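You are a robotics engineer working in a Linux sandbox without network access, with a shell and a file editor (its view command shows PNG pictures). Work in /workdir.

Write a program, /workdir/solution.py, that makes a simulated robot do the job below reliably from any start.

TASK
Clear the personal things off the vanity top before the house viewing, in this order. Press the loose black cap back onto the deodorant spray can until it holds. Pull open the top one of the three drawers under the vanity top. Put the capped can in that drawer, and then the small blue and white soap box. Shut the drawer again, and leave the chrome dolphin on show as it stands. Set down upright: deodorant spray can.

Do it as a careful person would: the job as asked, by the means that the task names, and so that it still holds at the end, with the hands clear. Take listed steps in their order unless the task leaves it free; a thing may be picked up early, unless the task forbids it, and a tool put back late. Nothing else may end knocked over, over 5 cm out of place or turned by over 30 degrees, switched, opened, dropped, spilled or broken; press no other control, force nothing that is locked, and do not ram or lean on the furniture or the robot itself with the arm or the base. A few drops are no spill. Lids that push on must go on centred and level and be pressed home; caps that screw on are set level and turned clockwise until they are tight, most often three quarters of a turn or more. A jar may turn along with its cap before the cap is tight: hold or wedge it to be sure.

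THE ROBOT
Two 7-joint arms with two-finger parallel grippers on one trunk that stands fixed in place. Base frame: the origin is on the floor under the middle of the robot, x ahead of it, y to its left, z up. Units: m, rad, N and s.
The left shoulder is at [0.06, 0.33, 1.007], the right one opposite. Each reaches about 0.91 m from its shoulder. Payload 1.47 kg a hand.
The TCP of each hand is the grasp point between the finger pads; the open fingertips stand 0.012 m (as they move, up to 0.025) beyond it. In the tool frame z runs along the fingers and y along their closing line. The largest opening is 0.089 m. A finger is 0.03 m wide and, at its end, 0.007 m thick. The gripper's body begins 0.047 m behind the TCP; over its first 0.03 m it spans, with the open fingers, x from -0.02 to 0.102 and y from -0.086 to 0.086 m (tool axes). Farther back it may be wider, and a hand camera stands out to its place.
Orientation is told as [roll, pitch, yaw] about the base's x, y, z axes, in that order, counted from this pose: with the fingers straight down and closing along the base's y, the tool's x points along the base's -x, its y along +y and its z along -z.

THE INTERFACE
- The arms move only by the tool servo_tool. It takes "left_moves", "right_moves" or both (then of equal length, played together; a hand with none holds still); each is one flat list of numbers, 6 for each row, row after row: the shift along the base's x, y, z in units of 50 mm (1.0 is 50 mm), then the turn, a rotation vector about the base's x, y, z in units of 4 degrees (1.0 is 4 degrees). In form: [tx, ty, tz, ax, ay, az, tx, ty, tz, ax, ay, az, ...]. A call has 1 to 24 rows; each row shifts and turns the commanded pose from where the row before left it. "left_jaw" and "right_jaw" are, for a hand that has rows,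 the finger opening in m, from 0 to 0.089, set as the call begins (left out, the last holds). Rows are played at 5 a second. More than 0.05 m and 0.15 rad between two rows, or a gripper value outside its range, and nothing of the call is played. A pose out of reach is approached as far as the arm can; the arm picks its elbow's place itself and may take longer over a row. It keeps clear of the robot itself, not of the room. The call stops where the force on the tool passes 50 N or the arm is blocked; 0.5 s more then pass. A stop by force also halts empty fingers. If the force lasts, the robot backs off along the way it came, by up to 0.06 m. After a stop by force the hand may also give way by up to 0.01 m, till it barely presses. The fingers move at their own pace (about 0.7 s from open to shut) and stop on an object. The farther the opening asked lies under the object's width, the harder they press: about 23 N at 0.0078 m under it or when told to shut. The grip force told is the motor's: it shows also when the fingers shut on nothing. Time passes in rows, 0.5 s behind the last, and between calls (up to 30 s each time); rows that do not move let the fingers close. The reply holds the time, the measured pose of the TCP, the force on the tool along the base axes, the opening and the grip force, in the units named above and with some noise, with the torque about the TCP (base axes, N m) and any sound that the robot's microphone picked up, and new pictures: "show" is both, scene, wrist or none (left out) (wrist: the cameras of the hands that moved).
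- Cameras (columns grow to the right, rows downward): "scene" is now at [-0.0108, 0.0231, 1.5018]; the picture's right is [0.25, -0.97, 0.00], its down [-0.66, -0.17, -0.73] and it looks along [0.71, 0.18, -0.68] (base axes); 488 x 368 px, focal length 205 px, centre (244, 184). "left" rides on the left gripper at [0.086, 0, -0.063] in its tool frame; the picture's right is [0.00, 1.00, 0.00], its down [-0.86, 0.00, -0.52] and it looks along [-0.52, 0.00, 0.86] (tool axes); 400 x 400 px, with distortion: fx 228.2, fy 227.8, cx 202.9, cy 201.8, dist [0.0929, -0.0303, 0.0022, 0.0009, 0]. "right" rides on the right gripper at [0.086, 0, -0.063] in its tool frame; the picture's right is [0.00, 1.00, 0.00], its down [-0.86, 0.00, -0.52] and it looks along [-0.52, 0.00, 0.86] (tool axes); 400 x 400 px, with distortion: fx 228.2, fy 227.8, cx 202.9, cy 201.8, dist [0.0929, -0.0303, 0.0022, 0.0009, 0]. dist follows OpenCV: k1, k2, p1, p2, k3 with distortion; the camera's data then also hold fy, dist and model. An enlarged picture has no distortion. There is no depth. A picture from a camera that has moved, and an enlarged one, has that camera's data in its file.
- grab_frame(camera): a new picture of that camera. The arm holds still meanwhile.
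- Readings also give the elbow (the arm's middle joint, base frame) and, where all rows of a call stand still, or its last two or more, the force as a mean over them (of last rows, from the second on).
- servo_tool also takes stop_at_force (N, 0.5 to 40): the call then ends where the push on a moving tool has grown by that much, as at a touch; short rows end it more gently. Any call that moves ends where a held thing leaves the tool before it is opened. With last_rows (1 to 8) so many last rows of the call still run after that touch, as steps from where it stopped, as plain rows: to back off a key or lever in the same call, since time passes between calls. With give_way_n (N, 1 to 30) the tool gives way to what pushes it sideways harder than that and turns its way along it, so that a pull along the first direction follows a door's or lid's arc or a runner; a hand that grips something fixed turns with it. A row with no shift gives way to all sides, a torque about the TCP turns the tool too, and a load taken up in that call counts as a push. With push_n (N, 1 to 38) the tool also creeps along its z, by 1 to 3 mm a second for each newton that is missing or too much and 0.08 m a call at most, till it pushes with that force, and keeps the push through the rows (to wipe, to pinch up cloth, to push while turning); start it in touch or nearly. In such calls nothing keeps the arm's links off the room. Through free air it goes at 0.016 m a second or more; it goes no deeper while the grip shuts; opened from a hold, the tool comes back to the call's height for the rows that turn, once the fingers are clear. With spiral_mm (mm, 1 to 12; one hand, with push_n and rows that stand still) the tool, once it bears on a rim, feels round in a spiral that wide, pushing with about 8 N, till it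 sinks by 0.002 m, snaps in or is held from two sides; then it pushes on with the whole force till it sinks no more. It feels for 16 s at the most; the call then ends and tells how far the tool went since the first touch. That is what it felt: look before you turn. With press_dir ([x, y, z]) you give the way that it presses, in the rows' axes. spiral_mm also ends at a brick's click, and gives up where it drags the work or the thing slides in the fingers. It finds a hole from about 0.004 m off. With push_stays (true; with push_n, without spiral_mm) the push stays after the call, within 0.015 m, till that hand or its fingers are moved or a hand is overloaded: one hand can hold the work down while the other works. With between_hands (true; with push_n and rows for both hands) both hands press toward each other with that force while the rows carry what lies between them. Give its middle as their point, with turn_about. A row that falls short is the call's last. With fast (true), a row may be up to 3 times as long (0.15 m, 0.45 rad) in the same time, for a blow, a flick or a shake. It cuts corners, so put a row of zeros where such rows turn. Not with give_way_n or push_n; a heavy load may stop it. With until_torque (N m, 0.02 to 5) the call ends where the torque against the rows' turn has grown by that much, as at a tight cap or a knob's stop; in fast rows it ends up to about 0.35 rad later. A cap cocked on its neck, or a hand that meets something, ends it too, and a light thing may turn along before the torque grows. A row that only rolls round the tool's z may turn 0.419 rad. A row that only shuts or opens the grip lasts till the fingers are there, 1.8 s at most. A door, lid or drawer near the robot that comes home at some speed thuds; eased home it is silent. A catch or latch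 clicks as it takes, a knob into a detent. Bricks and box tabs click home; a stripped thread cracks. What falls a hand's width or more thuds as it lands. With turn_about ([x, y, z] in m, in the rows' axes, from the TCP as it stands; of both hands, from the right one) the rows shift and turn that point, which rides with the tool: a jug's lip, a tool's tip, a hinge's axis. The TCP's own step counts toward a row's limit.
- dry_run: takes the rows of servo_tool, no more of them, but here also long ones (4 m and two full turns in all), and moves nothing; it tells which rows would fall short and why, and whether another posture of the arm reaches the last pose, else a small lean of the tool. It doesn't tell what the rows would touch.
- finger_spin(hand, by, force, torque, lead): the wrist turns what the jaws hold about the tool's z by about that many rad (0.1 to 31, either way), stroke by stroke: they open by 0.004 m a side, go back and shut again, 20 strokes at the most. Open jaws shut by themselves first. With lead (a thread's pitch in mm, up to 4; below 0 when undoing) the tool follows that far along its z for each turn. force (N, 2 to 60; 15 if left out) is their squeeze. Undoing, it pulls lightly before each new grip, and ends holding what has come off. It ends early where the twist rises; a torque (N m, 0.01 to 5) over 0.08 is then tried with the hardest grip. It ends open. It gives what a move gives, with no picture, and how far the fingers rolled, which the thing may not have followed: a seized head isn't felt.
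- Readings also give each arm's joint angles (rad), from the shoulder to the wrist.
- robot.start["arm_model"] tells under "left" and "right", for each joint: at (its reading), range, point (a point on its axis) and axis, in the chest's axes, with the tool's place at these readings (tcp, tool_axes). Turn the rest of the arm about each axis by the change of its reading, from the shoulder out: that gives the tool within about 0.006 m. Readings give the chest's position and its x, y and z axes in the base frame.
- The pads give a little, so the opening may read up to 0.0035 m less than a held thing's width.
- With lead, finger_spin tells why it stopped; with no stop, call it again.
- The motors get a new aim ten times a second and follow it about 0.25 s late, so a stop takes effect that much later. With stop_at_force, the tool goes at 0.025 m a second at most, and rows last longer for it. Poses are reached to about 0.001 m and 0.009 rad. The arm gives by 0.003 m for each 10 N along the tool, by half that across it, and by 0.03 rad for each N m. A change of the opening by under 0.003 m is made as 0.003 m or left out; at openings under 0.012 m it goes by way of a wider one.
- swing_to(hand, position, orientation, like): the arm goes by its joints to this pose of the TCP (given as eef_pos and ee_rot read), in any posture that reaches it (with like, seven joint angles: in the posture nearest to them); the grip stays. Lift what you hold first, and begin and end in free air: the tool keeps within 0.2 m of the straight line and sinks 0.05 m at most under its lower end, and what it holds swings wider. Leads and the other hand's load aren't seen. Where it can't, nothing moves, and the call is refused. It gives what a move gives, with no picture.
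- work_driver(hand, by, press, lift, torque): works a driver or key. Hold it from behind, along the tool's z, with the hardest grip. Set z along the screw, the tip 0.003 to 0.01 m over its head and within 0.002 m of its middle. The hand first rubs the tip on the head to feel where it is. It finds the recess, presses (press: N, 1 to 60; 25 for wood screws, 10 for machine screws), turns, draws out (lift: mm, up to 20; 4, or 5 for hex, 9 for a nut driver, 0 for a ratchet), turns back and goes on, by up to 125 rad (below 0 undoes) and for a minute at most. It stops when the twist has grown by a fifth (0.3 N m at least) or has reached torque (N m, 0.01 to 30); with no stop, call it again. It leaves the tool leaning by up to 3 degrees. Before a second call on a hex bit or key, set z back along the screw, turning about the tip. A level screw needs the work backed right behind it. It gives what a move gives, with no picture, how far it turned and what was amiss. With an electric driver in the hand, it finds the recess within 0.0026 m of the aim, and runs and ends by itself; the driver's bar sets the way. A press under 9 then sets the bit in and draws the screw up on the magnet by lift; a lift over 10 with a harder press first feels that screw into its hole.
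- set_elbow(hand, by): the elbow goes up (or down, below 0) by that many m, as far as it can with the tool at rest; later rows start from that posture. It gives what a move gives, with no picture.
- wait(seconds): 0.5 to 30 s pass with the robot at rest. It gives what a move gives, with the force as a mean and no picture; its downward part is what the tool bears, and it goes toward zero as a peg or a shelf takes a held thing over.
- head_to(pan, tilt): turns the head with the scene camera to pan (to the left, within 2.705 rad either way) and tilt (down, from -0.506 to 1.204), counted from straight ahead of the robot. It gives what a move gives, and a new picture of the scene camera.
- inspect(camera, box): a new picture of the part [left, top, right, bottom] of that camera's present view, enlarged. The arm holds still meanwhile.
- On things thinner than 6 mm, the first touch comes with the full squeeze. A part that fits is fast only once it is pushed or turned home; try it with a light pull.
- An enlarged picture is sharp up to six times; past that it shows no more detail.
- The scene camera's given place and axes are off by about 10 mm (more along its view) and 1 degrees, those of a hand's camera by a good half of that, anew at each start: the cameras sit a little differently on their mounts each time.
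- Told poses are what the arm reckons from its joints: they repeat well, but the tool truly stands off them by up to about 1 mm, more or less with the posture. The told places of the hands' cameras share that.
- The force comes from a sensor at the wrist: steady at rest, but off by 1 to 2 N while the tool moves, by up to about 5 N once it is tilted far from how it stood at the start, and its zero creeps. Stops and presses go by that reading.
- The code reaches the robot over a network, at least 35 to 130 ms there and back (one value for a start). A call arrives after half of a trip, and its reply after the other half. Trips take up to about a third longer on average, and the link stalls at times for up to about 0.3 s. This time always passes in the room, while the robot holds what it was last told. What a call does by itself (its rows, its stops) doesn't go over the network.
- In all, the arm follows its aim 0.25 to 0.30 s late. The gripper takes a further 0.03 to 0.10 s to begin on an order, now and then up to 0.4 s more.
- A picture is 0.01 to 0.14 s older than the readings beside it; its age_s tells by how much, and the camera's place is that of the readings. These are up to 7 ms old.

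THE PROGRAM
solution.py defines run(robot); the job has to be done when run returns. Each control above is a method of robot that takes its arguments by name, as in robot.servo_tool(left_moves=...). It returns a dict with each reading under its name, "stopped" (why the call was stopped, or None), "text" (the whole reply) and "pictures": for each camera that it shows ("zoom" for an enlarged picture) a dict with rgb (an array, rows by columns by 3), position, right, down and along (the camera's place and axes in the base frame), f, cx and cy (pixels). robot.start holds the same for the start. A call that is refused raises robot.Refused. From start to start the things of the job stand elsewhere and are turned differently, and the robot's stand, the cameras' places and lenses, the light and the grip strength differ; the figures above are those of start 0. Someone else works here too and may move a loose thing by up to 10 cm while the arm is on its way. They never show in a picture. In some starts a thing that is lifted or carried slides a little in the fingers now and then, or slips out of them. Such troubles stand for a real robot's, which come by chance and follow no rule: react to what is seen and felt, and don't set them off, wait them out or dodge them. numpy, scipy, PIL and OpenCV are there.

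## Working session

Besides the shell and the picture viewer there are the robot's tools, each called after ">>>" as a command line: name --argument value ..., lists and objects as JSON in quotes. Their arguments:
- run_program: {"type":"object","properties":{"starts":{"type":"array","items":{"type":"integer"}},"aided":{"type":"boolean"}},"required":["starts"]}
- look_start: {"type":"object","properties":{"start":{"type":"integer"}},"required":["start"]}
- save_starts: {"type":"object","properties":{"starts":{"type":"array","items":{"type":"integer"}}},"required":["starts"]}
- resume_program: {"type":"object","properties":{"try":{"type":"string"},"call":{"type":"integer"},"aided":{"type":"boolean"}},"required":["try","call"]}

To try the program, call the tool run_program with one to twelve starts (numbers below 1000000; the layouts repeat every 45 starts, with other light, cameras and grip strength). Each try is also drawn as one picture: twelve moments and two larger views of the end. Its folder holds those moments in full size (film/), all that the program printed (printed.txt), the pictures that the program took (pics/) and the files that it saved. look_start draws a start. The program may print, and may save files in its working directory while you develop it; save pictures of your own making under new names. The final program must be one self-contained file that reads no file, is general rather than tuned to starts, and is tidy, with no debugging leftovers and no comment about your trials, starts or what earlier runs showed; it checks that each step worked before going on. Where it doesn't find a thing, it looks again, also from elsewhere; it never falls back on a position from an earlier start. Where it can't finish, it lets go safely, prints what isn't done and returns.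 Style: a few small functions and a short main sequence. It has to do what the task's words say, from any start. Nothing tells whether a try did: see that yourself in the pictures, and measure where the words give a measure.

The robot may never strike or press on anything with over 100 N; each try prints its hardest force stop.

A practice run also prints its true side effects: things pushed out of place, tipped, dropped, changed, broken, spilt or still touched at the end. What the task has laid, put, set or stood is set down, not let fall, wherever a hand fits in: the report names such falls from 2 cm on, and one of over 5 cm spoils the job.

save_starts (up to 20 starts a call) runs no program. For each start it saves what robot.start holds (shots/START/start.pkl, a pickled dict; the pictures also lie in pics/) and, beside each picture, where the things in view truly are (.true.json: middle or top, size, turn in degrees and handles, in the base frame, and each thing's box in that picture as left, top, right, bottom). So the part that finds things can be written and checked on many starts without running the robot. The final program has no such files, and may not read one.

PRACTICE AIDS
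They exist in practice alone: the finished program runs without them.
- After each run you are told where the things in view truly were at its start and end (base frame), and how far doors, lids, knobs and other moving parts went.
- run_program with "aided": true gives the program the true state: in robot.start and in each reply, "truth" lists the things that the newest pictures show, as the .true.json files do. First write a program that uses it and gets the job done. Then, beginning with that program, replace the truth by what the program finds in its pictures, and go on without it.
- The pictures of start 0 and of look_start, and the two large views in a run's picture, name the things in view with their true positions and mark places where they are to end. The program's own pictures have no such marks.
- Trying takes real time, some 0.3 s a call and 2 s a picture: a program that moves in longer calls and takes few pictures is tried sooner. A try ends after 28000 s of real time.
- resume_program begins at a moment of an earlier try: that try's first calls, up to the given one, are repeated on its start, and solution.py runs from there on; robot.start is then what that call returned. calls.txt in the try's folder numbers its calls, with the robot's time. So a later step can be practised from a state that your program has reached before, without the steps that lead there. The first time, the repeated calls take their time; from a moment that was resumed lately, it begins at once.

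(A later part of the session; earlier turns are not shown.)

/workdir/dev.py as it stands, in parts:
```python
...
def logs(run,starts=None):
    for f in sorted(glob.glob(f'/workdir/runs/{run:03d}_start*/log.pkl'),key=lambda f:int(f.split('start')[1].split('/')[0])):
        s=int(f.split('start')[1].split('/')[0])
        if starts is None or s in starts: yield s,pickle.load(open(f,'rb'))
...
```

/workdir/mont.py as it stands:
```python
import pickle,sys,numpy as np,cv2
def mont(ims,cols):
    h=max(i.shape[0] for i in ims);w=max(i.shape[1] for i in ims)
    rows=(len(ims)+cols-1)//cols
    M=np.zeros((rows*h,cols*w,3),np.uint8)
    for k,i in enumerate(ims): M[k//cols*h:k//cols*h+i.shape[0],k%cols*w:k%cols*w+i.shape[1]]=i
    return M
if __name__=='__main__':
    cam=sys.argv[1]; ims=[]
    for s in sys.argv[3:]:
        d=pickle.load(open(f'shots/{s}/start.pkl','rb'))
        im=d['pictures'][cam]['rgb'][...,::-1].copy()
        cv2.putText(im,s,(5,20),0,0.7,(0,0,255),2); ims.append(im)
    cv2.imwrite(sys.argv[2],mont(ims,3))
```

```bash
cd /workdir && cat src/f_see.py src/g_job.py stub_eyes.py aided_main.py dev.py
```

```text
# ---------------------------------------------------------------- pictures

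CAMERA = shift(0.086, 0, -0.063) @ turn(y=-np.arctan2(0.5178, 0.8555)) @ turn(z=np.pi / 2)  # in the tool frame

Edges = namedtuple("Edges", "points along faces")  # samples, the stretch each stands for, the normals beside it


def blur(image, sigma):
    return cv2.GaussianBlur(image, (0, 0), sigma)


def sample(image, pixels):
    return map_coordinates(image, [pixels[..., 1] - 0.5, pixels[..., 0] - 0.5], order=1, mode="nearest")


def moved(step):
    return shift(*step[:3]) @ turn(*step[3:])


class View:
    """An undistorted picture with its camera's pose (x right, y down, z ahead)."""

    def __init__(self, picture, mount=np.eye(4)):
        self.pose = shift(*picture["position"])
        self.pose[:3, :3] = np.transpose([picture["right"], picture["down"], picture["along"]])
        self.pose = self.pose @ mount
        self.f, self.centre = picture["f"], np.array([picture["cx"], picture["cy"]])
        self.rgb = blur(picture["rgb"].astype(np.float32), 0.8)
        self.gray, self.size = self.rgb.mean(2), np.array(self.rgb.shape[1::-1])
        self.clear = np.ones_like(self.gray)

    def project(self, points):
        local = (points - self.pose[:3, 3]) @ self.pose[:3, :3]
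        return local[..., :2] / np.maximum(local[..., 2:], 1e-3) * self.f + self.centre

    def on_level(self, pixels, z):
        """Where the pixels' rays meet the level plane at height z."""
        rays = np.insert((pixels - self.centre) / self.f, 2, 1, axis=-1) @ self.pose[:3, :3].T
        return self.pose[:3, 3] + rays * (z - self.pose[2, 3]) / np.minimum(rays[..., 2:], -1e-3)

    def scale(self, point):
        """Pixels per metre at a point."""
        return self.f / max((point - self.pose[:3, 3]) @ self.pose[:3, 2], 1e-3)

    def shows(self, pixels):
        return ((pixels > 2) & (pixels < self.size - 2)).all(-1) & (sample(self.clear, pixels) > 0.9)

    def hide(self, centres, radii):
        """Leave out of account what these spheres cover."""
        for centre, radius in zip(centres, radii):
            if self.scale(centre) * radius < 0.5 * self.f:
                cv2.circle(self.clear, self.project(centre).astype(int).tolist(),
                           int(self.scale(centre) * radius * 1.1) + 2, 0, -1)

    def outline(self, edges, poses):
        """Pixels and normals of the edges at the pose(s), and their lengths where they face the camera."""
        turned = np.swapaxes(poses[..., :3, :3], -1, -2)
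        points = edges.points @ turned + poses[..., None, :3, 3]
        pixels = self.project(points)
        along = self.project(points + edges.along @ turned) - pixels
        sight = (self.pose[:3, 3] - points) @ poses[..., :3, :3]
        facing = ((sight[..., None, :] * edges.faces).sum(-1) >= 0).any(-1)
        return pixels, unit(along[..., ::-1] * (1, -1)), np.linalg.norm(along, axis=-1) * facing

    def step(self, pixels, normals):
        """How much the colour changes across the pixels."""
        change = [sample(plane, pixels + normals) - sample(plane, pixels - normals) for plane in self.rgb.T.swapaxes(1, 2)]
        return np.sqrt(np.mean(np.square(change), 0))

    def rise(self, pixels, normals):
        return sample(self.gray, pixels + 0.7 * normals) - sample(self.gray, pixels - 0.7 * normals)

    def groove(self, pixels, normals):
        sides = sample(self.gray, pixels + 2.5 * normals), sample(self.gray, pixels - 2.5 * normals)
        return np.minimum(*sides) - sample(self.gray, pixels)


def segment(first, last, count, faces=((0, 0, 0), (0, 0, 0))):
    first, last = np.array(first, float), np.array(last, float)
    return Edges(first + (last - first) * (np.arange(count)[:, None] + 0.5) / count,
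                 np.tile((last - first) / count, (count, 1)), np.tile(np.array(faces, float), (count, 1, 1)))


def joined(parts):
    return Edges(*map(np.concatenate, zip(*parts)))


def finger_edges():
    """The outline of the fully open fingers in the tool frame."""
    lines = [((0.01479, 0.0497, 0.01099), (0.01479, 0.047, 0.01099), 4),
             ((0.01, 0.0444, 0.01232), (-0.01, 0.0444, 0.01232), 10),
             ((-0.01585, 0.0444, 0.007), (-0.01585, 0.0444, -0.02), 10),
             ((0.01479, 0.05116, -0.005), (0.01479, 0.05116, 0.009), 10)]
    return joined([segment(b, a, count) for a, b, count in lines] +
                  [segment(np.multiply(a, (1, -1, 1)), np.multiply(b, (1, -1, 1)), count) for a, b, count in lines])


def fit(view, edges, pose_of, spread, reaches, response, least=3.0):
    """Small steps, expected within `spread`, that lay the edges at pose_of(steps) on those in the picture.

    Also returns each sample's miss in pixels (infinite without an edge) and its length in view.
    """
    steps = np.zeros(len(spread))
    for reach in reaches:
        pixels, normals, lengths = view.outline(edges, pose_of(steps))
        lengths = lengths * view.shows(pixels)
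        offsets = np.linspace(-reach, reach, 41)
        strength = response(pixels[:, None] + offsets[:, None] * normals[:, None], normals[:, None])
        best = (strength * (1 - 0.5 * (offsets / reach) ** 2)).argmax(1)[:, None]
        peak = np.take_along_axis(strength, best, 1)
        crest = np.maximum(strength - 0.6 * peak, 1e-9) * (np.abs(offsets - offsets[best]) < 2)
        targets = pixels + normals * (crest @ offsets / crest.sum(1))[:, None]
        weights = np.sqrt(lengths / (lengths.mean() + 1e-9)) * np.clip(peak[:, 0] / least - 1, 0, 1)

        def misses(trial):
            return ((view.project(apply(pose_of(trial), edges.points)) - targets) * normals).sum(1)

        steps = least_squares(lambda trial: np.r_[misses(trial) * weights * 6 / reach, trial / spread], steps,
                              loss="soft_l1", x_scale=spread, max_nfev=20).x
    return steps, np.where(peak[:, 0] > least, np.abs(misses(steps)), np.inf), lengths


def measure_mount(view, tool):
    """How the hand's camera truly sits on its mount, from the open fingers in its picture; and the misfit."""
    edges, smooth = finger_edges(), blur(np.log(view.gray + 15), 1.5)
    slips = np.stack(np.meshgrid(*[np.arange(-34, 35, 2)] * 2), -1).reshape(-1, 1, 2)

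    def fingers(step):
        return view.pose @ np.linalg.inv(moved(step)) @ np.linalg.inv(view.pose) @ tool

    guesses = []
    for depth in np.arange(-0.018, 0.0181, 0.003):
        pixels, normals, _ = view.outline(edges, fingers([0, 0, depth, 0, 0, 0]))
        contrast = (sample(smooth, pixels + slips + 3 * normals) - sample(smooth, pixels + slips - 3 * normals)).mean(1)
        guesses.append((contrast.max(), *(-slips[contrast.argmax(), 0] * (0.1 - depth) / view.f), depth, 0, 0, 0))
    guess = np.array(max(guesses)[1:])
    step, misses, _ = fit(view, edges, lambda step: fingers(guess + step), np.repeat([0.008, 0.007], 3),
                          (6, 3, 2), view.rise)
    return guess + step, np.minimum(misses, 2).mean()
# ---------------------------------------------------------------- the job

class Job:
    def __init__(self, robot):
        self.body, self.room = Body(robot), Room()
        self.plan, self.eyes = Planner(self.body.arms, self.room), Eyes(self.body, self.room)
        self.hand, self.held, self.hold = "right", None, None

    # -- getting about

    def go(self, goal, step=0.04, **options):
        """A straight move that must meet nothing and lose nothing."""
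        stopped = self.body.move(self.hand, goal, step, **options)
        if self.held and self.body.width(self.hand) < 0.02:
            self.held = None
            raise Failed("a thing slipped out of the fingers")
        if stopped or gap(self.body.pose(self.hand), goal) > 0.008:
            raise Failed(stopped or "a move fell short")

    def lower(self, pose, above, below):
        """Sink from above the pose to the first touch; returns how far over the pose that was."""
        self.go(shift(z=above) @ pose, 0.02)
        touched = self.body.move(self.hand, shift(z=-below) @ pose, 0.003, stop_at_force=2.5)
        return self.body.pose(self.hand)[2, 3] - pose[2, 3] if touched else -np.inf

    def rise(self):
        pose = self.body.pose(self.hand)
        if pose[2, 3] < FREE_Z - 0.01:
            self.body.move(self.hand, at_height(pose, FREE_Z))

    def swing(self, hand, q):
        first = self.body.joints(hand)
        for posture in self.plan.route(hand, first, q) if self.room.vanity is not None else [q]:
            self.body.swing(hand, posture)

    def park(self, hand):
        if self.body.joints(hand)[0] > -1.6:
            self.swing(hand, np.r_[-1.9, FOLDED, self.body.joints(hand)[6]])

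    def arrive(self, plan, jaw=OPEN):
        """Bring the plan's hand to its first pose, with the other arm out of the way."""
        if plan is None:
            raise Failed("no way to reach it was found")
        self.rise()
        self.hand = plan.hand
        self.park(HANDS[plan.hand == "left"])
        self.swing(plan.hand, plan.posture)
        self.go(plan.poses["back"], **{plan.hand + "_jaw": jaw})

    def let_go(self):
        """Set down what is held, free the fingers and raise the hand."""
        pose = self.body.pose(self.hand)
        if self.held:
            self.body.move(self.hand, shift(z=FLOOR_Z - pose[2, 3]) @ pose, 0.004, stop_at_force=2.5)
            self.held = None
        if self.body.state[self.hand + "_finger_force"] > 5 and self.body.width(self.hand) > 0.005:
            self.body.grip(self.hand, min(self.body.width(self.hand) + 0.02, OPEN))
        pose = self.body.pose(self.hand)
        if pose[2, 3] < 1.05 and not self.room.inside(pose):
            self.body.move(self.hand, pose @ shift(z=-0.05), 0.02)
        self.rise()

    # -- looking

    def find_vanity(self):
        for hand in HANDS:
            self.park(hand)
        self.eyes.find_vanity()
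        room = self.room
        self.arrive(self.plan.view(room.knob()[:3, 3], 0.4, room.ahead(), 0.75))
        self.eyes.measure_drawer(self.hand)

    def survey(self, *needed):
        """Look over the top, from other sides too, until the needed things have been seen."""
        for y, swerve in ((-0.13, 0.0), (0.05, -0.5), (-0.3, 0.5)):
            point = apply(self.room.vanity, (0.2, y, TOP_Z))
            self.arrive(self.plan.view(point, 0.5, self.room.ahead() + swerve, 0.85))
            self.eyes.survey(self.hand)
            if all(name in self.room.things for name in needed):
                return
        raise Failed("not found: " + ", ".join(set(needed) - set(self.room.things)))

    def look_in_drawer(self):
        point = apply(self.room.drawer(), (0.03 + self.room.out / 2, 0, FLOOR_Z))
        self.arrive(self.plan.view(point, 0.55, self.room.ahead(), 0.35))
        self.eyes.survey_drawer(self.hand)

    # -- handling

    def take(self, name, plan):
        """Close in on a thing, looking at it on the way, grip it and lift it."""
        self.arrive(plan)
        hold = np.linalg.inv(self.room.things[name]) @ plan.poses["pick"]
        self.go(self.eyes.track(self.hand, name) @ hold @ shift(z=-0.06), 0.02)
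        self.go(self.eyes.track(self.hand, name) @ hold, 0.01, stop_at_force=4)
        self.eyes.track(self.hand, name)
        across = np.abs(hold[:3, 1]) @ SIZES[name] if name not in ROUND else 2 * RADIUS
        if abs(self.body.grip(self.hand, 0.0) + 0.002 - across) > 0.007:
            raise Failed(f"the fingers did not close on the {name}")
        self.held, self.hold = name, hold
        self.go(at_height(self.body.pose(self.hand), plan.poses["lift"][2, 3]), 0.02)

    def bring(self, name, plan):
        """Carry a thing to the plan's goal and set it down there."""
        self.take(name, plan)
        self.go(plan.poses["over"], 0.025)
        self.hold = self.eyes.in_hand(self.hand, name, self.hold)
        height = self.lower(plan.poses["goal"] @ self.hold, 0.02, 0.015)
        print('  touch', name, round(height, 4))
        if abs(height) > 0.008:
            raise Failed(f"the {name} did not come down where it should")
        self.body.grip(self.hand, RELEASE[name])
        self.room.things[name], self.held = plan.poses["goal"], None
        self.go(plan.poses["leave"], 0.02)
        self.go(at_height(plan.poses["leave"], plan.poses["leave"][2, 3] + 0.1), 0.02)
        self.rise()

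    def touch_top(self, name, plan):
        """Lay the shut fingertips on top of a thing."""
        self.arrive(plan)
        hold = np.linalg.inv(self.room.things[name]) @ plan.poses["touch"]
        touch = self.eyes.track(self.hand, name) @ hold
        self.body.grip(self.hand, 0.0)
        height = self.lower(touch, 0.02, 0.01)
        print('  touch top', name, round(height, 4))
        if abs(height) > 0.01:
            raise Failed(f"the fingers did not meet the {name}")

    def bring_near(self, name):
        """Set or draw a thing to a handier place on the top."""
        goals, costs = handy_spots(self.room, name, self.body.arms)
        plan = self.plan.carry(name, goals, costs)
        if name != "soap box" or plan and plan.cost < 4:
            return self.bring(name, plan)
        plan = self.plan.drag(name, goals[::6, :3, 3] - self.room.things[name][:3, 3], costs[::6])
        self.touch_top(name, plan)
        end = shift(*difference(plan.poses["touch"], plan.poses["end"])[0]) @ self.body.pose(self.hand)
        self.body.move(self.hand, end, 0.008, push_n=5, press_dir=[0, 0, -1])
        self.rise()

    def slide_drawer(self, target):
        """One stroke of the drawer toward the target."""
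        plan = self.plan.slide(target)
        self.arrive(plan, 0.06)
        self.go(plan.poses["grip"], 0.01, stop_at_force=6)
        width = self.body.grip(self.hand, 0.0)
        if not 0.012 < width < 0.036:
            raise Failed("the fingers did not close on the drawer")
        first = self.body.pose(self.hand)
        stroke = shift(*difference(plan.poses["grip"], plan.poses["end"])[0])
        self.body.move(self.hand, stroke @ first, 0.01, give_way_n=5)
        if self.room.out + self.room.pulled(first, self.body.pose(self.hand)) < 0.02:
            home = shift(*0.025 * self.room.vanity[:3, 0]) @ self.body.pose(self.hand)
            self.body.move(self.hand, home, 0.003, stop_at_force=6)
        last = self.body.pose(self.hand)
        self.room.slide_to(self.room.out + self.room.pulled(first, last))
        print('  slide', width, round(self.room.out, 4), self.body.width(self.hand), self.body.state['stopped'])
        self.body.grip(self.hand, 0.06)
        self.go(last @ np.linalg.inv(plan.poses["end"]) @ plan.poses["leave"], 0.02)
        self.rise()

    # -- the steps; each looks first, and returns True once it sees its part done

    def cap_can(self):
        things = self.room.things
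        self.survey()
        if "capped can" in things:
            return True
        if "cap" not in things or "can" not in things:
            self.survey("cap", "can")
        plan = self.plan.carry("cap", things["can"] @ shift(z=CAP_SEAT) @ TURNS, np.zeros(len(TURNS)), "can")
        if plan is None or not upright(things["can"]):
            return self.bring_near("can")
        seat = np.linalg.inv(things["can"]) @ plan.poses["goal"]
        self.take("cap", plan)
        self.go(plan.poses["near"], 0.03)
        self.hold = self.eyes.in_hand(self.hand, "cap", self.hold)
        place = self.eyes.track(self.hand, "can") @ seat @ self.hold
        self.go(at_height(place, plan.poses["over"][2, 3]), 0.02)
        height = self.lower(place, 0.04, 0.01)
        if abs(height) > 0.009:
            raise Failed("the cap did not come down on the can")
        reply = self.body.call("servo_tool", **{self.hand + "_moves": [0.0] * 60}, push_n=17, press_dir=[0, 0, -1])
        print('  press', round(height, 4), round(self.body.pose(self.hand)[2, 3] - place[2, 3], 4), 'snap' in reply['text'], self.body.state[self.hand+'_force'], self.body.state[self.hand+'_finger_force'])
        self.body.grip(self.hand, RELEASE["cap"])
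        self.held = None
        things["capped can"] = things.pop("can")
        del things["cap"]
        self.go(self.body.pose(self.hand) @ shift(z=-0.07), 0.02)

    def open_drawer(self):
        if self.room.out > self.room.travel() - 0.012:
            return True
        self.slide_drawer(self.room.travel())

    def stow(self, name):
        self.look_in_drawer()
        pose = self.room.things.get(name)
        if pose is not None and in_drawer(pose) and (upright(pose) or name == "soap box"):
            return True
        if pose is None or not in_drawer(pose):
            self.survey(name)
        plan = self.plan.carry(name, *drawer_spots(self.room, name))
        if plan is None or plan.cost > 4 and name == "soap box" and not self.tried:
            self.tried = True
            return self.bring_near(name)
        self.bring(name, plan)

    def shut_drawer(self):
        if self.room.out < 0.005:
            return True
        self.slide_drawer(0.0)

    def attempt(self, step, *arguments):
        self.tried = False
        trouble = Failed("it did not work")
        for _ in range(5):
            try:
                if step(*arguments):
                    return
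            except (Failed, self.body.robot.Refused) as error:
                trouble = error
                print('  trouble:', error, self.body.state['t'])
                self.let_go()
        raise Failed(trouble)


def run(robot):
    job = Job(robot)
    steps = [("find the vanity", lambda: job.find_vanity() or True), ("cap the can", job.cap_can), ("open the drawer", job.open_drawer),
             ("put the can in", job.stow, "capped can"), ("put the soap box in", job.stow, "soap box"),
             ("shut the drawer", job.shut_drawer)]
    for done, (what, *step) in enumerate(steps):
        try:
            job.attempt(*step)
        except Failed as trouble:
            print(f"Not done ({trouble}):", ", ".join(step[0] for step in steps[done:]))
            return
    job.rise()
import pickle
NAMES={'lid':'cap','deodorant can':'can','soap box':'soap box','chrome dolphin':'dolphin'}
class Eyes:
    def __init__(s,body,room):
        s.body,s.room,s.log=body,room,[]
        s.pan=None
    def keep(s,name,cam,o,**extra):
        s.log.append(dict(name=name,cam=cam,pic=o['pictures'].get('zoom') or o['pictures'][cam],state={k:v for k,v in s.body.state.items() if k not in('pictures','text','truth')},truth=o.get('truth'),
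            vanity=s.room.vanity,out=s.room.out,things=dict(s.room.things),**extra))
        return s.log[-1]
    def save(s): pickle.dump(s.log,open('log.pkl','wb'))
    def look(s,name,hand,points=None,**extra):
        box=[0,0,400,400]
        if points is not None:
            cam=s.body.pose(hand)@shift(.086,0,-.063)@turn(y=-np.arctan2(.5178,.8555))@turn(z=np.pi/2)
            p=apply(np.linalg.inv(cam),points);u=p[:,:2]/p[:,2:]*228+(203,202)
            half=min(np.ptp(u,axis=0).max()/2,200);m=np.clip((u.min(0)+u.max(0))/2,half,400-half)
            box=np.r_[m-half,m+half].round().astype(int).tolist()
        return s.keep(name,hand,s.body.call('inspect',camera=hand,box=box),**extra)
    def poses(s,l):
        T={}
        for t in l['truth']:
            if t['name'] in NAMES:
                n=NAMES[t['name']];P=shift(*t['centre'])@turn(z=np.radians(t['yaw']))
                if t['tilt']>20 and l['name'][:5]=='track': print('  TILTED',t)
                if t['tilt']>160: P=shift(*t['centre'])@turn(y=np.pi)
                T[n]=P@shift(z=-SIZES[n][2]/2)
        if 'cap' in T and 'can' in T and gap(T['can']@shift(z=CAP_SEAT),T['cap'])<.006:
            T['capped can']=T.pop('can');del T['cap']
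        elif 'can' in T and 'capped can' in s.room.things and 'cap' not in T: T['capped can']=T.pop('can')
        return T
    def find_vanity(s):
        d=[t for t in s.body.robot.start['truth'] if t['name']=='vanity top drawer'][0]
        s.room.vanity=shift(*d['handles'][0][:2])@turn(z=heading(-np.array(d['axis'])))
        p=s.keep('wide','scene',s.body.call('head_to',pan=-.22,tilt=.8))['pic']
        from lib0 import project
        u=project(p,apply(s.room.vanity,(0,0,.52)));m=np.clip(u,(60,45),(428,323))
        s.keep('K','scene',s.body.call('inspect',camera='scene',box=np.r_[m-(60,45),m+(60,45)].round().astype(int).tolist()))
    def measure_drawer(s,hand):
        s.look('front',hand)
    def survey(s,hand):
        T={}
        s.look('survey',hand)
        for ys in((-.55,-.08),(-.18,.29)):
            T.update(s.poses(s.look('surveyz',hand,apply(s.room.vanity,[(x,y,.87) for x in(0,.42) for y in ys]))))
        T={n:p for n,p in T.items() if not in_drawer(p)}
        if not s.room.things:
            s.room.things['cap']=s.room.vanity@shift(.148,-.21,TOP_Z)
            import json
            for c,d in json.load(open('/workdir/dolcan.json')):
                if np.linalg.norm(T['can'][:2,3]-c[:2])<.003: s.room.things['dolphin']=s.room.vanity@shift(*d,TOP_Z)
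        s.room.things.update(T)
    def survey_drawer(s,hand):
        l=s.look('drawer',hand,apply(s.room.drawer(),[(x,y,z) for x in(0,s.room.out) for y in(-.22,.22) for z in(.6,.78)]))
        for n in list(s.room.things):
            if in_drawer(s.room.things[n]): T=s.poses(l);s.room.things[n]=T.get(n,s.room.things[n])
        D=np.linalg.inv(s.room.drawer())
        B=[D@shift(*t['centre'][:2],FLOOR_Z)@turn(z=np.radians(t['yaw'])) for t in l['truth'] if t['name'].startswith('makeup')]
        if not s.room.brushes: print('  brushes',[(b[:2,3].round(3).tolist(),round(heading(b[:3,0]),2)) for b in B])
        if B or not s.room.brushes: s.room.brushes=[solid(b,((-.087,.087),(-.016,.016),(0,.031))) for b in B]
    def track(s,hand,name):
        T=s.poses(s.look('track '+name,hand))
        if 'dolphin' in T: s.room.things['dolphin']=T['dolphin']
        if name not in T: raise Failed('lost '+name)
        old=s.room.things[name];new=T[name]
        if name in ROUND: new=shift(*(new-old)[:3,3])@old
        s.room.things[name]=new
        if gap(old,new)>.02: raise Failed(f'{name} was moved {(new-old)[:3,3].round(3)} tcp {gap(s.body.pose(hand),old):.3f}')
        return new
    def in_hand(s,hand,name,hold):
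        l=s.look('held '+name,hand,hold=hold);T=s.poses(l)
        if name not in T: print('  held not in truth');return hold
        want=s.body.pose(hand)@np.linalg.inv(hold);d=(T[name]-want)[:3,3]
        tl=[t['tilt'] for t in l['truth'] if NAMES.get(t['name'])==name.replace('capped ','')]
        print('  held',name,(d@s.body.pose(hand)[:3,:3]*1e3).round(1),tl)
        return np.linalg.inv(shift(*d)@want)@s.body.pose(hand)
import sys,time,traceback
sys.path.insert(0,'/workdir')
exec(''.join(open(f'/workdir/src/{f}.py').read() for f in('a_base','b_arm','c_room','d_plan','e_body'))+open('/workdir/stub_eyes.py').read()+open('/workdir/src/g_job.py').read())
_run=run;_init=Eyes.__init__;E=[]
def init(s,*a): _init(s,*a);E.append(s)
Eyes.__init__=init
def run(robot):
    try: _run(robot)
    except Exception: traceback.print_exc(file=sys.stdout)
    E[0].save()
import pickle,glob,sys,os,time,json
exec(''.join(open(f'/workdir/src/{f}.py').read() for f in('a_base','b_arm','c_room','d_plan','e_body','f_see')))
from mont import mont
def logs(run,starts=None):
    for f in sorted(glob.glob(f'/workdir/runs/{run:03d}_start*/log.pkl'),key=lambda f:int(f.split('start')[1].split('/')[0])):
        s=int(f.split('start')[1].split('/')[0])
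        if starts is None or s in starts: yield s,pickle.load(open(f,'rb'))
def toolpose(l):
    h=l['cam'];p=shift(*l['state'][h+'_eef_pos']);p[:3,:3]=Rotation.from_euler('xyz',l['state'][h+'_ee_rot']).as_matrix();return p@DOWN
def mounts(L,n=4):
    M={}
    for l in L:
        h=l['cam']
        if h!='scene' and l['pic']['f']<245 and l['state'][h+'_grip_width']>.088 and len(M.setdefault(h,[]))<n:
            M[h].append(measure_mount(View(l['pic']),toolpose(l)))
    return {h:moved(np.average([m[0] for m in ms],0,[m[1]**-4 for m in ms])) for h,ms in M.items()},M
def views(runs,starts=None):
    for run in runs:
        for s,L in logs(run,starts):
            f=f'/workdir/runs/{run:03d}_start{s}/mounts.pkl'
            if not os.path.exists(f): pickle.dump(mounts(L)[0],open(f,'wb'))
            M=pickle.load(open(f,'rb'))
            for i,l in enumerate(L):
                if l['cam']=='scene' or l['cam'] in M:
                    l.update(id=f'{run}/{s}/{i}',mount=M.get(l['cam'],np.eye(4)),T={t['name']:t for t in (l['truth'] or [])[::-1]});yield l
def mkview(l):
    v=View(l['pic'],l['mount'])
    if l['cam']!='scene':
        sp=hand_spheres(l['state'][l['cam']+'_grip_width']);v.hide(apply(toolpose(l),sp[:,:3]),sp[:,3])
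    return v
```

```bash
cd /workdir && cat mm.py mont.py summ.py truthroom.py tplan.py && ls shots | head -60
```

```text
# mm.py RUN cols starts(comma) idx(comma) [scale]
import sys,pickle,cv2
from mont import mont
ims=[]
for s in sys.argv[3].split(','):
    L=pickle.load(open(f'runs/{int(sys.argv[1]):03d}_start{s}/log.pkl','rb'))
    for i in (range(len(L)) if sys.argv[4]=='all' else map(int,sys.argv[4].split(','))):
        im=L[i]['pic']['rgb'][...,::-1].copy()
        if len(sys.argv)>5: im=cv2.resize(im,None,fx=float(sys.argv[5]),fy=float(sys.argv[5]),interpolation=cv2.INTER_AREA)
        cv2.putText(im,f"{s}/{i} {L[i]['name']}",(5,15),0,0.5,(0,0,255),1); ims.append(im)
cv2.imwrite('v/a.png',mont(ims,int(sys.argv[2])))
import pickle,sys,numpy as np,cv2
def mont(ims,cols):
    h=max(i.shape[0] for i in ims);w=max(i.shape[1] for i in ims)
    rows=(len(ims)+cols-1)//cols
    M=np.zeros((rows*h,cols*w,3),np.uint8)
    for k,i in enumerate(ims): M[k//cols*h:k//cols*h+i.shape[0],k%cols*w:k%cols*w+i.shape[1]]=i
    return M
if __name__=='__main__':
    cam=sys.argv[1]; ims=[]
    for s in sys.argv[3:]:
        d=pickle.load(open(f'shots/{s}/start.pkl','rb'))
        im=d['pictures'][cam]['rgb'][...,::-1].copy()
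        cv2.putText(im,s,(5,20),0,0.7,(0,0,255),2); ims.append(im)
    cv2.imwrite(sys.argv[2],mont(ims,3))
import pickle,json,glob,os
for s in range(45):
    if not os.path.exists(f'shots/{s}'): continue
    d=pickle.load(open(f'shots/{s}/start.pkl','rb'))
    T={}
    for f in glob.glob(f'shots/{s}/pics/*.true.json'):
        for t in json.load(open(f))['things']: T[t['name']]=t
    out=f"{s:2d} "
    for n,t in sorted(T.items()):
        if 'handles' in t: out+=f" |{n[:8]} h{t['handles']} ax{t['axis'][:2]} {t['shut_open']}"
        else: out+=f" |{n[:5]} {t['centre']} {t['size']} {t['yaw']}"
    print(out, 'L',d['left_eef_pos'],'R',d['right_eef_pos'], d['chest position'][2], d['head pan, tilt'])
import json,glob,pickle,os,numpy as np
def load(s):
    S=pickle.load(open(f'shots/{s}/start.pkl','rb'));T={}
    for f in glob.glob(f'shots/{s}/pics/*.true.json'):
        for t in json.load(open(f))['things']: T[t['name']]=t
    return S,T
import sys,time
exec(''.join(open(f'src/{f}.py').read() for f in('a_base','b_arm','c_room','d_plan')))
from truthroom import *
def desc(p,k='pick'):
    if p is None: return 'NONE'
    return f"{p.hand[0]} c{p.cost:.1f} t{lean(p.poses[k]):+.1f}"
def mk(s):
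    S,T=load(s);room=Room();d=T['vanity top drawer']
    room.vanity=shift(*d['handles'][0][:2])@turn(z=heading(-np.array(d['axis'])))
    room.things['cap']=room.vanity@shift(.148,-.21,TOP_Z)
    room.things['can']=shift(*T['deodorant can']['centre'][:2],TOP_Z)
    room.things['soap box']=shift(*T['soap box']['centre'][:2],TOP_Z)@turn(z=np.radians(T['soap box']['yaw']))
    D=json.load(open('dolphins.json')) if os.path.exists('dolphins.json') else {}
    if str(s) in D: room.things['dolphin']=room.vanity@shift(*D[str(s)],TOP_Z)
    room.brushes=[solid(shift(x,y,FLOOR_Z),((-.087,.087),(-.016,.016),(0,.031))) for x,y in((.204,-.042),(.293,-.126))]
    return room,Planner({h:Arm(S,h) for h in HANDS},room)
def nearer(P,n):
    room=P.room;g,c=handy_spots(room,n,P.arms);p=P.carry(n,g,c)
    if p: room.things[n]=p.poses['goal'];return ' (move '+desc(p)+')'
    if n=='soap box':
        p=P.drag(n,g[::6,:3,3]-room.things[n][:3,3],c[::6])
        if p: room.things[n]=p.poses['end']@np.linalg.inv(p.poses['touch'])@room.things[n];return ' (drag '+desc(p,'touch')+')'
    return ' (stuck)'
def slide(P,tr):
    room=P.room;out=''
    for _ in range(3):
        if abs(room.out-tr)<.012: break
        p=P.slide(tr)
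        if not p: return out+' NONE'
        room.slide_to(room.out-(p.poses['end']-p.poses['grip'])[:3,3]@room.vanity[:3,0]);out+=f" {p.hand[0]}{'K' if p.poses['grip'][2,3]<.7 else 'R'}{room.out:.2f}"
    return out
if __name__=='__main__':
  for s in [int(a) for a in sys.argv[1:]] or range(45):
    t=time.time();room,P=mk(s);out=f'{s:2d} '
    out+='v'+desc(P.view(apply(room.vanity,(.2,-.13,TOP_Z)),.5,heading(room.vanity[:3,0]),.6),'back')
    for _ in range(2):
        p=P.carry('cap',room.things['can']@shift(z=CAP_SEAT)@TURNS,np.zeros(24),'can');out+=' | cap '+desc(p)
        if p: break
        out+=nearer(P,'can')
    del room.things['cap'];room.things['capped can']=room.things.pop('can')
    tr=room.travel();out+=f' | open {tr:.3f}'+slide(P,tr)
    for n in('capped can','soap box'):
      for _ in range(2):
        p=P.carry(n,*drawer_spots(room,n));out+=f' | {n[:4]} '+desc(p)
        if p:
            room.things[n]=p.poses['goal']
            out+=f" {(np.linalg.inv(room.drawer())@room.things[n])[:2,3].round(2)}";break
        if not _: out+=nearer(P,n)
    out+=' | shut'+slide(P,0)
    print(out,f'{time.time()-t:.0f}s',flush=True)
0
1
10
11
12
13
14
15
16
17
18
19
2
20
21
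22
23
24
25
26
27
28
29
3
30
31
32
33
34
35
36
37
38
39
4
40
41
42
43
44
5
6
7
8
9
```

```bash
cd /workdir && export OMP_NUM_THREADS=1 OPENBLAS_NUM_THREADS=1 && python - <<'E'
from dev import *
for s,L in logs(17,[2]):
    for i,l in enumerate(L): print(i,l['name'],l['cam'],l['pic']['rgb'].shape,round(l['pic']['f']),[t['name'] for t in l['truth']])
    print(L[3]['truth'])
E
python mm.py 17 5 2 all 0.7
```

```text
0 wide scene (368, 488, 3) 241 ['deodorant can', 'vanity top drawer', 'soap box']
1 K scene (368, 488, 3) 981 ['deodorant can', 'vanity top drawer', 'soap box']
2 front right (400, 400, 3) 239 ['deodorant can', 'vanity top drawer', 'soap box']
3 survey right (400, 400, 3) 239 ['deodorant can', 'vanity top drawer', 'soap box']
4 surveyz right (400, 400, 3) 397 ['deodorant can', 'vanity top drawer', 'soap box']
5 surveyz right (400, 400, 3) 395 ['deodorant can', 'vanity top drawer', 'soap box']
6 track cap right (400, 400, 3) 239 ['deodorant can', 'vanity top drawer', 'soap box', 'lid', 'chrome dolphin']
7 track cap right (400, 400, 3) 239 ['deodorant can', 'vanity top drawer', 'soap box', 'lid', 'chrome dolphin']
8 track cap right (400, 400, 3) 239 ['deodorant can', 'vanity top drawer', 'soap box', 'lid', 'chrome dolphin']
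9 held cap right (400, 400, 3) 239 ['deodorant can', 'vanity top drawer', 'soap box', 'lid', 'chrome dolphin']
10 track can right (400, 400, 3) 239 ['deodorant can', 'vanity top drawer', 'soap box', 'lid', 'chrome dolphin']
11 survey right (400, 400, 3) 239 ['deodorant can', 'vanity top drawer', 'soap box', 'lid']
12 surveyz right (400, 400, 3) 395 ['deodorant can', 'vanity top drawer', 'soap box', 'lid']
13 surveyz right (400, 400, 3) 395 ['deodorant can', 'vanity top drawer', 'soap box', 'lid']
14 drawer left (400, 400, 3) 345 ['deodorant can', 'vanity top drawer', 'vanity top drawer', 'soap box']
15 survey right (400, 400, 3) 239 ['deodorant can', 'vanity top drawer', 'vanity top drawer', 'soap box', 'lid']
16 surveyz right (400, 400, 3) 393 ['deodorant can', 'vanity top drawer', 'vanity top drawer', 'soap box', 'lid']
17 surveyz right (400, 400, 3) 397 ['deodorant can', 'vanity top drawer', 'vanity top drawer', 'soap box', 'lid']
18 track capped can right (400, 400, 3) 239 ['deodorant can', 'vanity top drawer', 'vanity top drawer', 'soap box', 'lid', 'chrome dolphin']
19 track capped can right (400, 400, 3) 239 ['deodorant can', 'vanity top drawer', 'vanity top drawer', 'soap box', 'lid', 'chrome dolphin']
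20 track capped can right (400, 400, 3) 239 ['deodorant can', 'vanity top drawer', 'vanity top drawer', 'soap box', 'lid', 'chrome dolphin']
21 held capped can right (400, 400, 3) 239 ['deodorant can', 'vanity top drawer', 'vanity top drawer', 'soap box', 'lid', 'makeup brush']
22 drawer left (400, 400, 3) 344 ['deodorant can', 'vanity top drawer', 'vanity top drawer', 'soap box', 'lid']
23 drawer left (400, 400, 3) 345 ['deodorant can', 'vanity top drawer', 'vanity top drawer', 'soap box', 'lid']
24 survey right (400, 400, 3) 239 ['deodorant can', 'vanity top drawer', 'vanity top drawer', 'soap box', 'lid']
25 surveyz right (400, 400, 3) 393 ['deodorant can', 'vanity top drawer', 'vanity top drawer', 'soap box', 'lid']
26 surveyz right (400, 400, 3) 398 ['deodorant can', 'vanity top drawer', 'vanity top drawer', 'soap box', 'lid']
27 track soap box left (400, 400, 3) 239 ['deodorant can', 'vanity top drawer', 'vanity top drawer', 'soap box', 'side basin cold tap']
28 drawer left (400, 400, 3) 344 ['deodorant can', 'vanity top drawer', 'vanity top drawer', 'soap box', 'lid']
29 survey right (400, 400, 3) 239 ['deodorant can', 'vanity top drawer', 'vanity top drawer', 'soap box', 'lid']
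30 surveyz right (400, 400, 3) 397 ['deodorant can', 'vanity top drawer', 'vanity top drawer', 'soap box', 'lid']
31 surveyz right (400, 400, 3) 395 ['deodorant can', 'vanity top drawer', 'vanity top drawer', 'soap box', 'lid']
32 track soap box left (400, 400, 3) 239 ['deodorant can', 'vanity top drawer', 'vanity top drawer', 'soap box', 'lid']
33 track soap box left (400, 400, 3) 239 ['deodorant can', 'vanity top drawer', 'vanity top drawer', 'soap box', 'lid', 'side basin cold tap']
34 track soap box left (400, 400, 3) 239 ['deodorant can', 'vanity top drawer', 'vanity top drawer', 'soap box', 'lid', 'side basin cold tap']
35 held soap box left (400, 400, 3) 239 ['deodorant can', 'vanity top drawer', 'vanity top drawer', 'soap box', 'lid', 'makeup brush', 'makeup brush']
36 drawer left (400, 400, 3) 344 ['deodorant can', 'vanity top drawer', 'vanity top drawer', 'soap box', 'lid']
37 survey right (400, 400, 3) 239 ['deodorant can', 'vanity top drawer', 'vanity top drawer', 'soap box', 'lid']
38 surveyz right (400, 400, 3) 395 ['deodorant can', 'vanity top drawer', 'vanity top drawer', 'soap box', 'lid']
39 surveyz right (400, 400, 3) 397 ['deodorant can', 'vanity top drawer', 'vanity top drawer', 'soap box', 'lid']
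40 track soap box left (400, 400, 3) 239 ['deodorant can', 'vanity top drawer', 'vanity top drawer', 'soap box', 'lid']
41 drawer left (400, 400, 3) 347 ['deodorant can', 'vanity top drawer', 'vanity top drawer', 'soap box', 'lid']
[{'name': 'deodorant can', 'centre': [0.731, -0.236, 0.927], 'size': [0.048, 0.048, 0.154], 'yaw': -169.0, 'tilt': 0, 'foot_top_z': [0.85, 1.004]}, {'name': 'vanity top drawer', 'centre': [0.743, 0.06, 0.638], 'handles': [[0.581, 0.06, 0.68]], 'moves': 'slides', 'axis': [-1.0, 0.0, 0.0], 'now': 0.0, 'shut_open': [0.0, 0.293]}, {'name': 'soap box', 'centre': [0.874, 0.07, 0.867], 'size': [0.092, 0.062, 0.034], 'yaw': -134.0, 'tilt': 0, 'foot_top_z': [0.85, 0.884]}]
```

View /workdir/v/a.png

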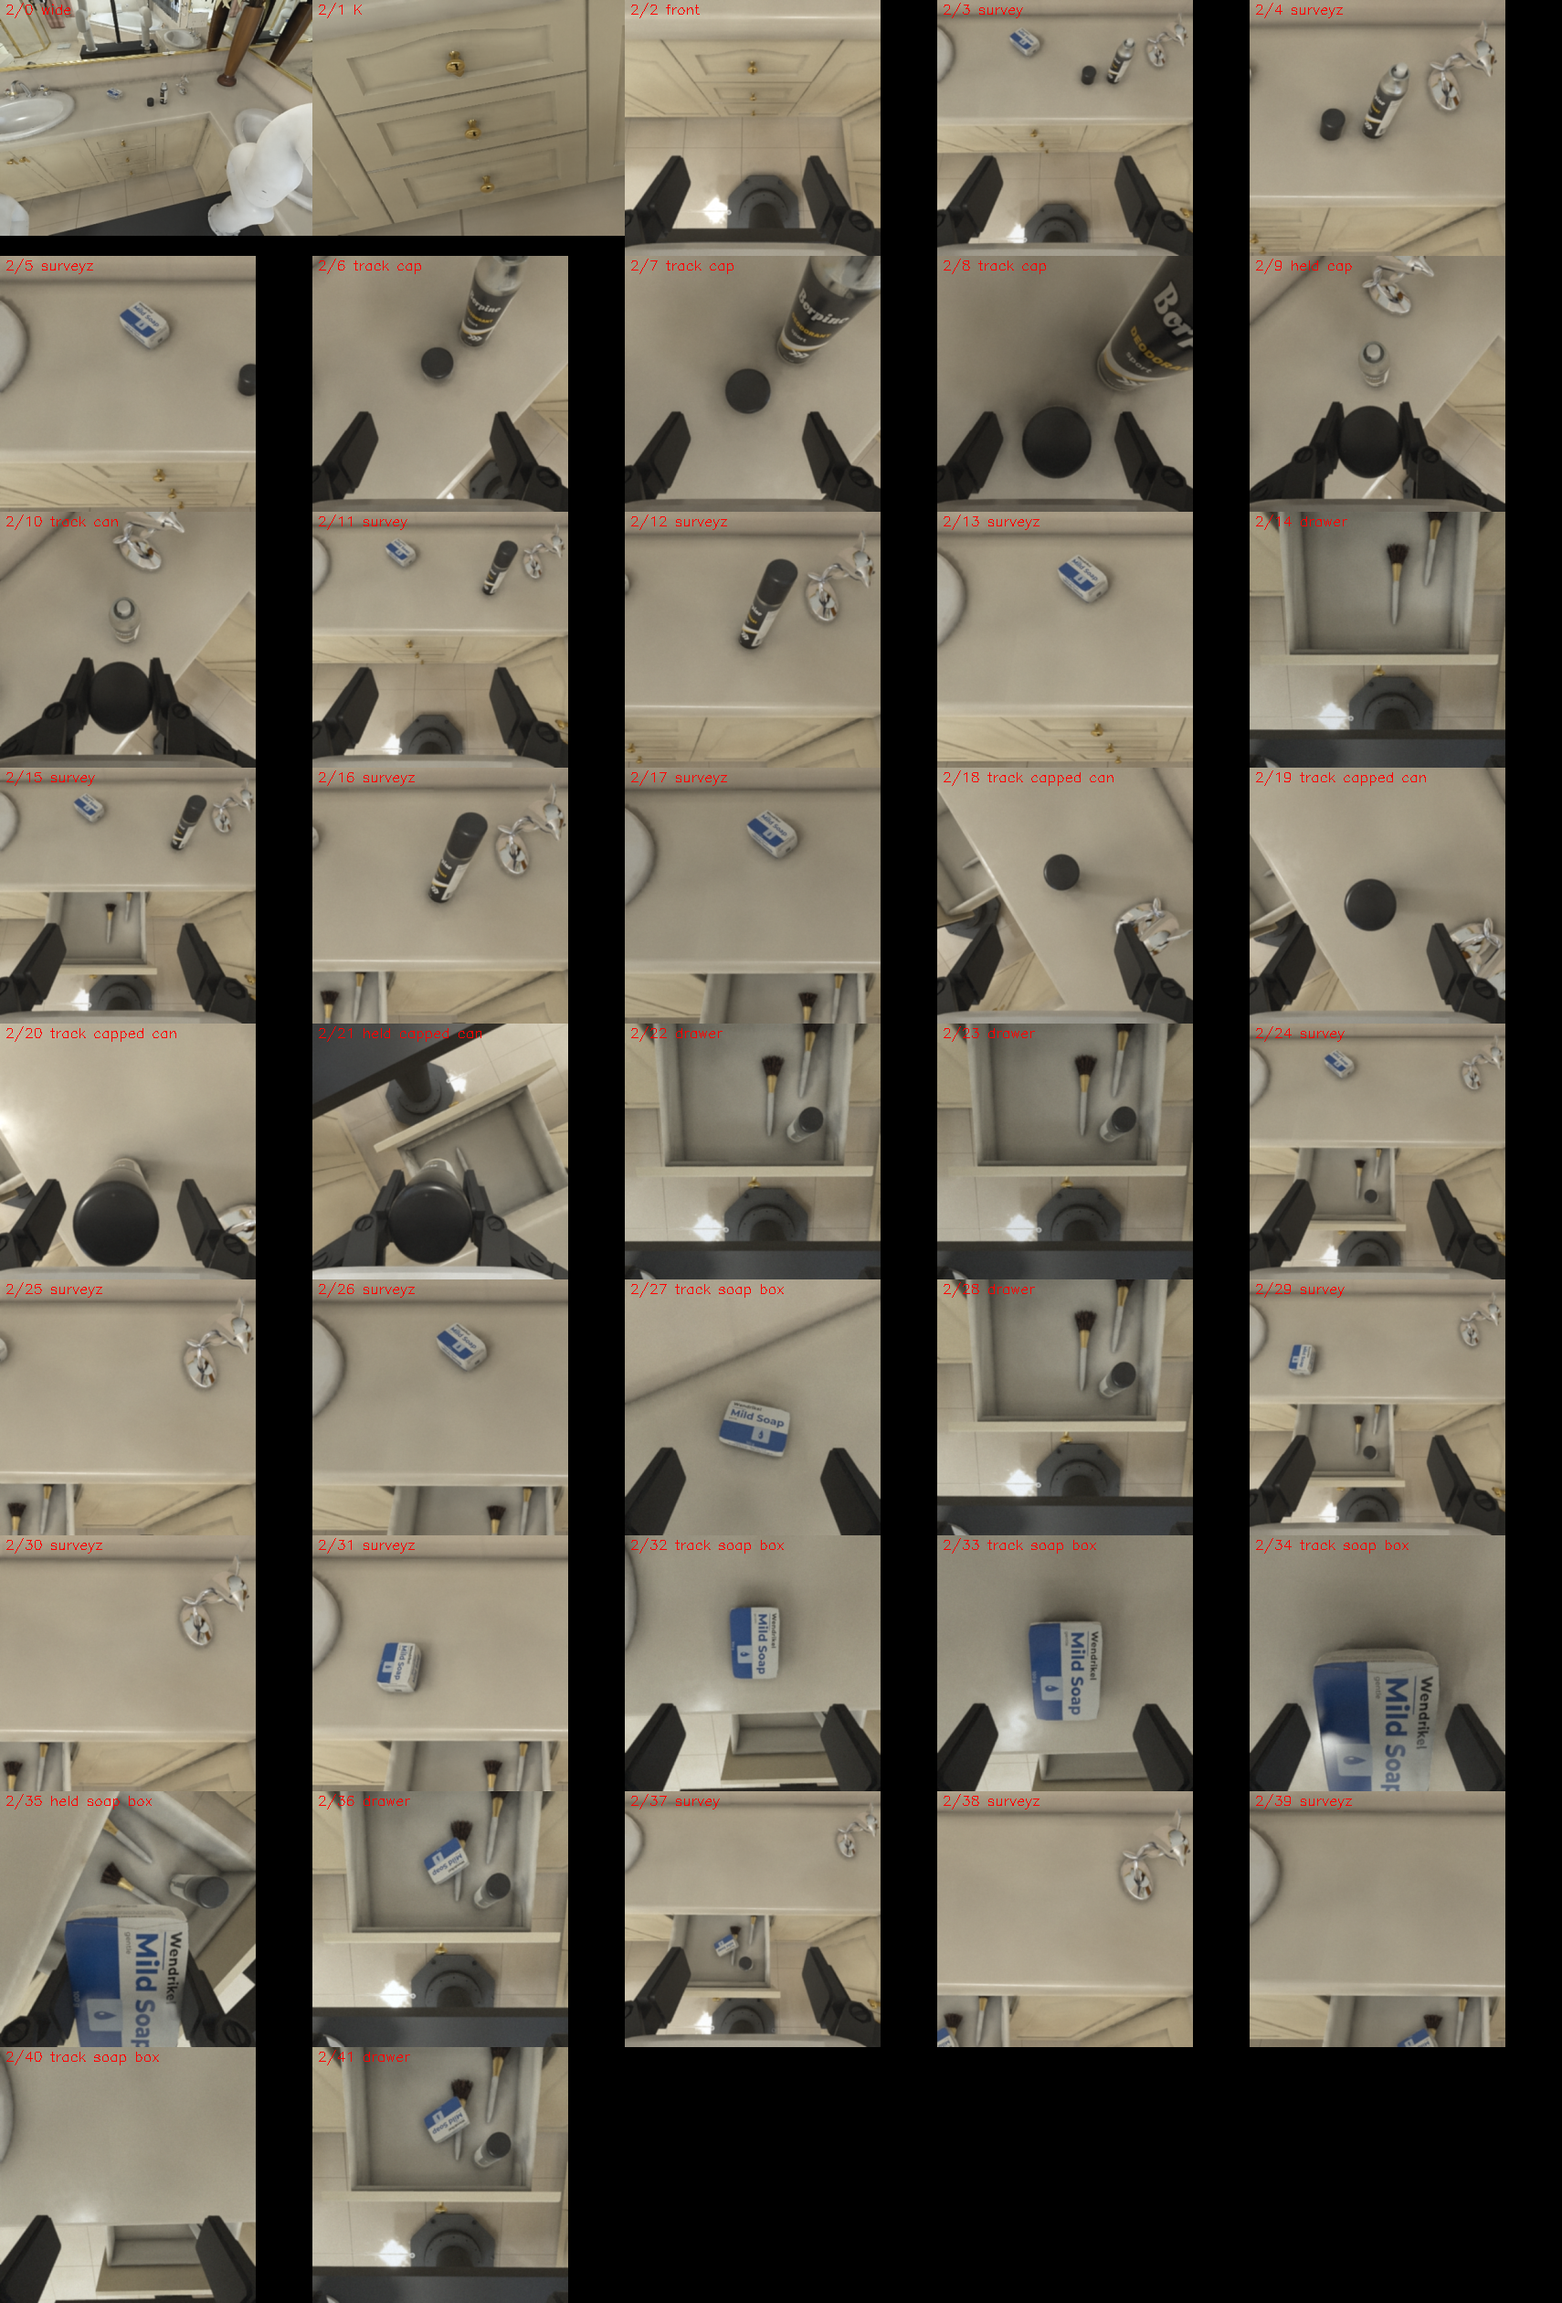

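```bash
cd /workdir && export OMP_NUM_THREADS=1 OPENBLAS_NUM_THREADS=1 && python - <<'E'
from dev import *
for s,L in logs(13):
    print(s,[(l.get('name'),l['cam']) for l in L])
ims=[]
for run,s in((16,0),(16,8),(16,5)):
    L=dict(logs(run,[s]))[s]
    ims+=[L[0]['pic']['rgb'][...,::-1],L[1]['pic']['rgb'][...,::-1],L[2]['pic']['rgb'][...,::-1]]
cv2.imwrite('v/a.png',mont(ims,3))
E
```

```text
0 [('wide', 'scene'), ('wide2', 'scene'), ('L', 'scene'), ('R', 'scene'), ('K', 'scene')]
8 [('wide', 'scene'), ('wide2', 'scene'), ('L', 'scene'), ('R', 'scene'), ('K', 'scene')]
28 [('wide', 'scene'), ('wide2', 'scene'), ('L', 'scene'), ('R', 'scene'), ('K', 'scene')]
44 [('wide', 'scene'), ('wide2', 'scene'), ('L', 'scene'), ('R', 'scene'), ('K', 'scene')]
```

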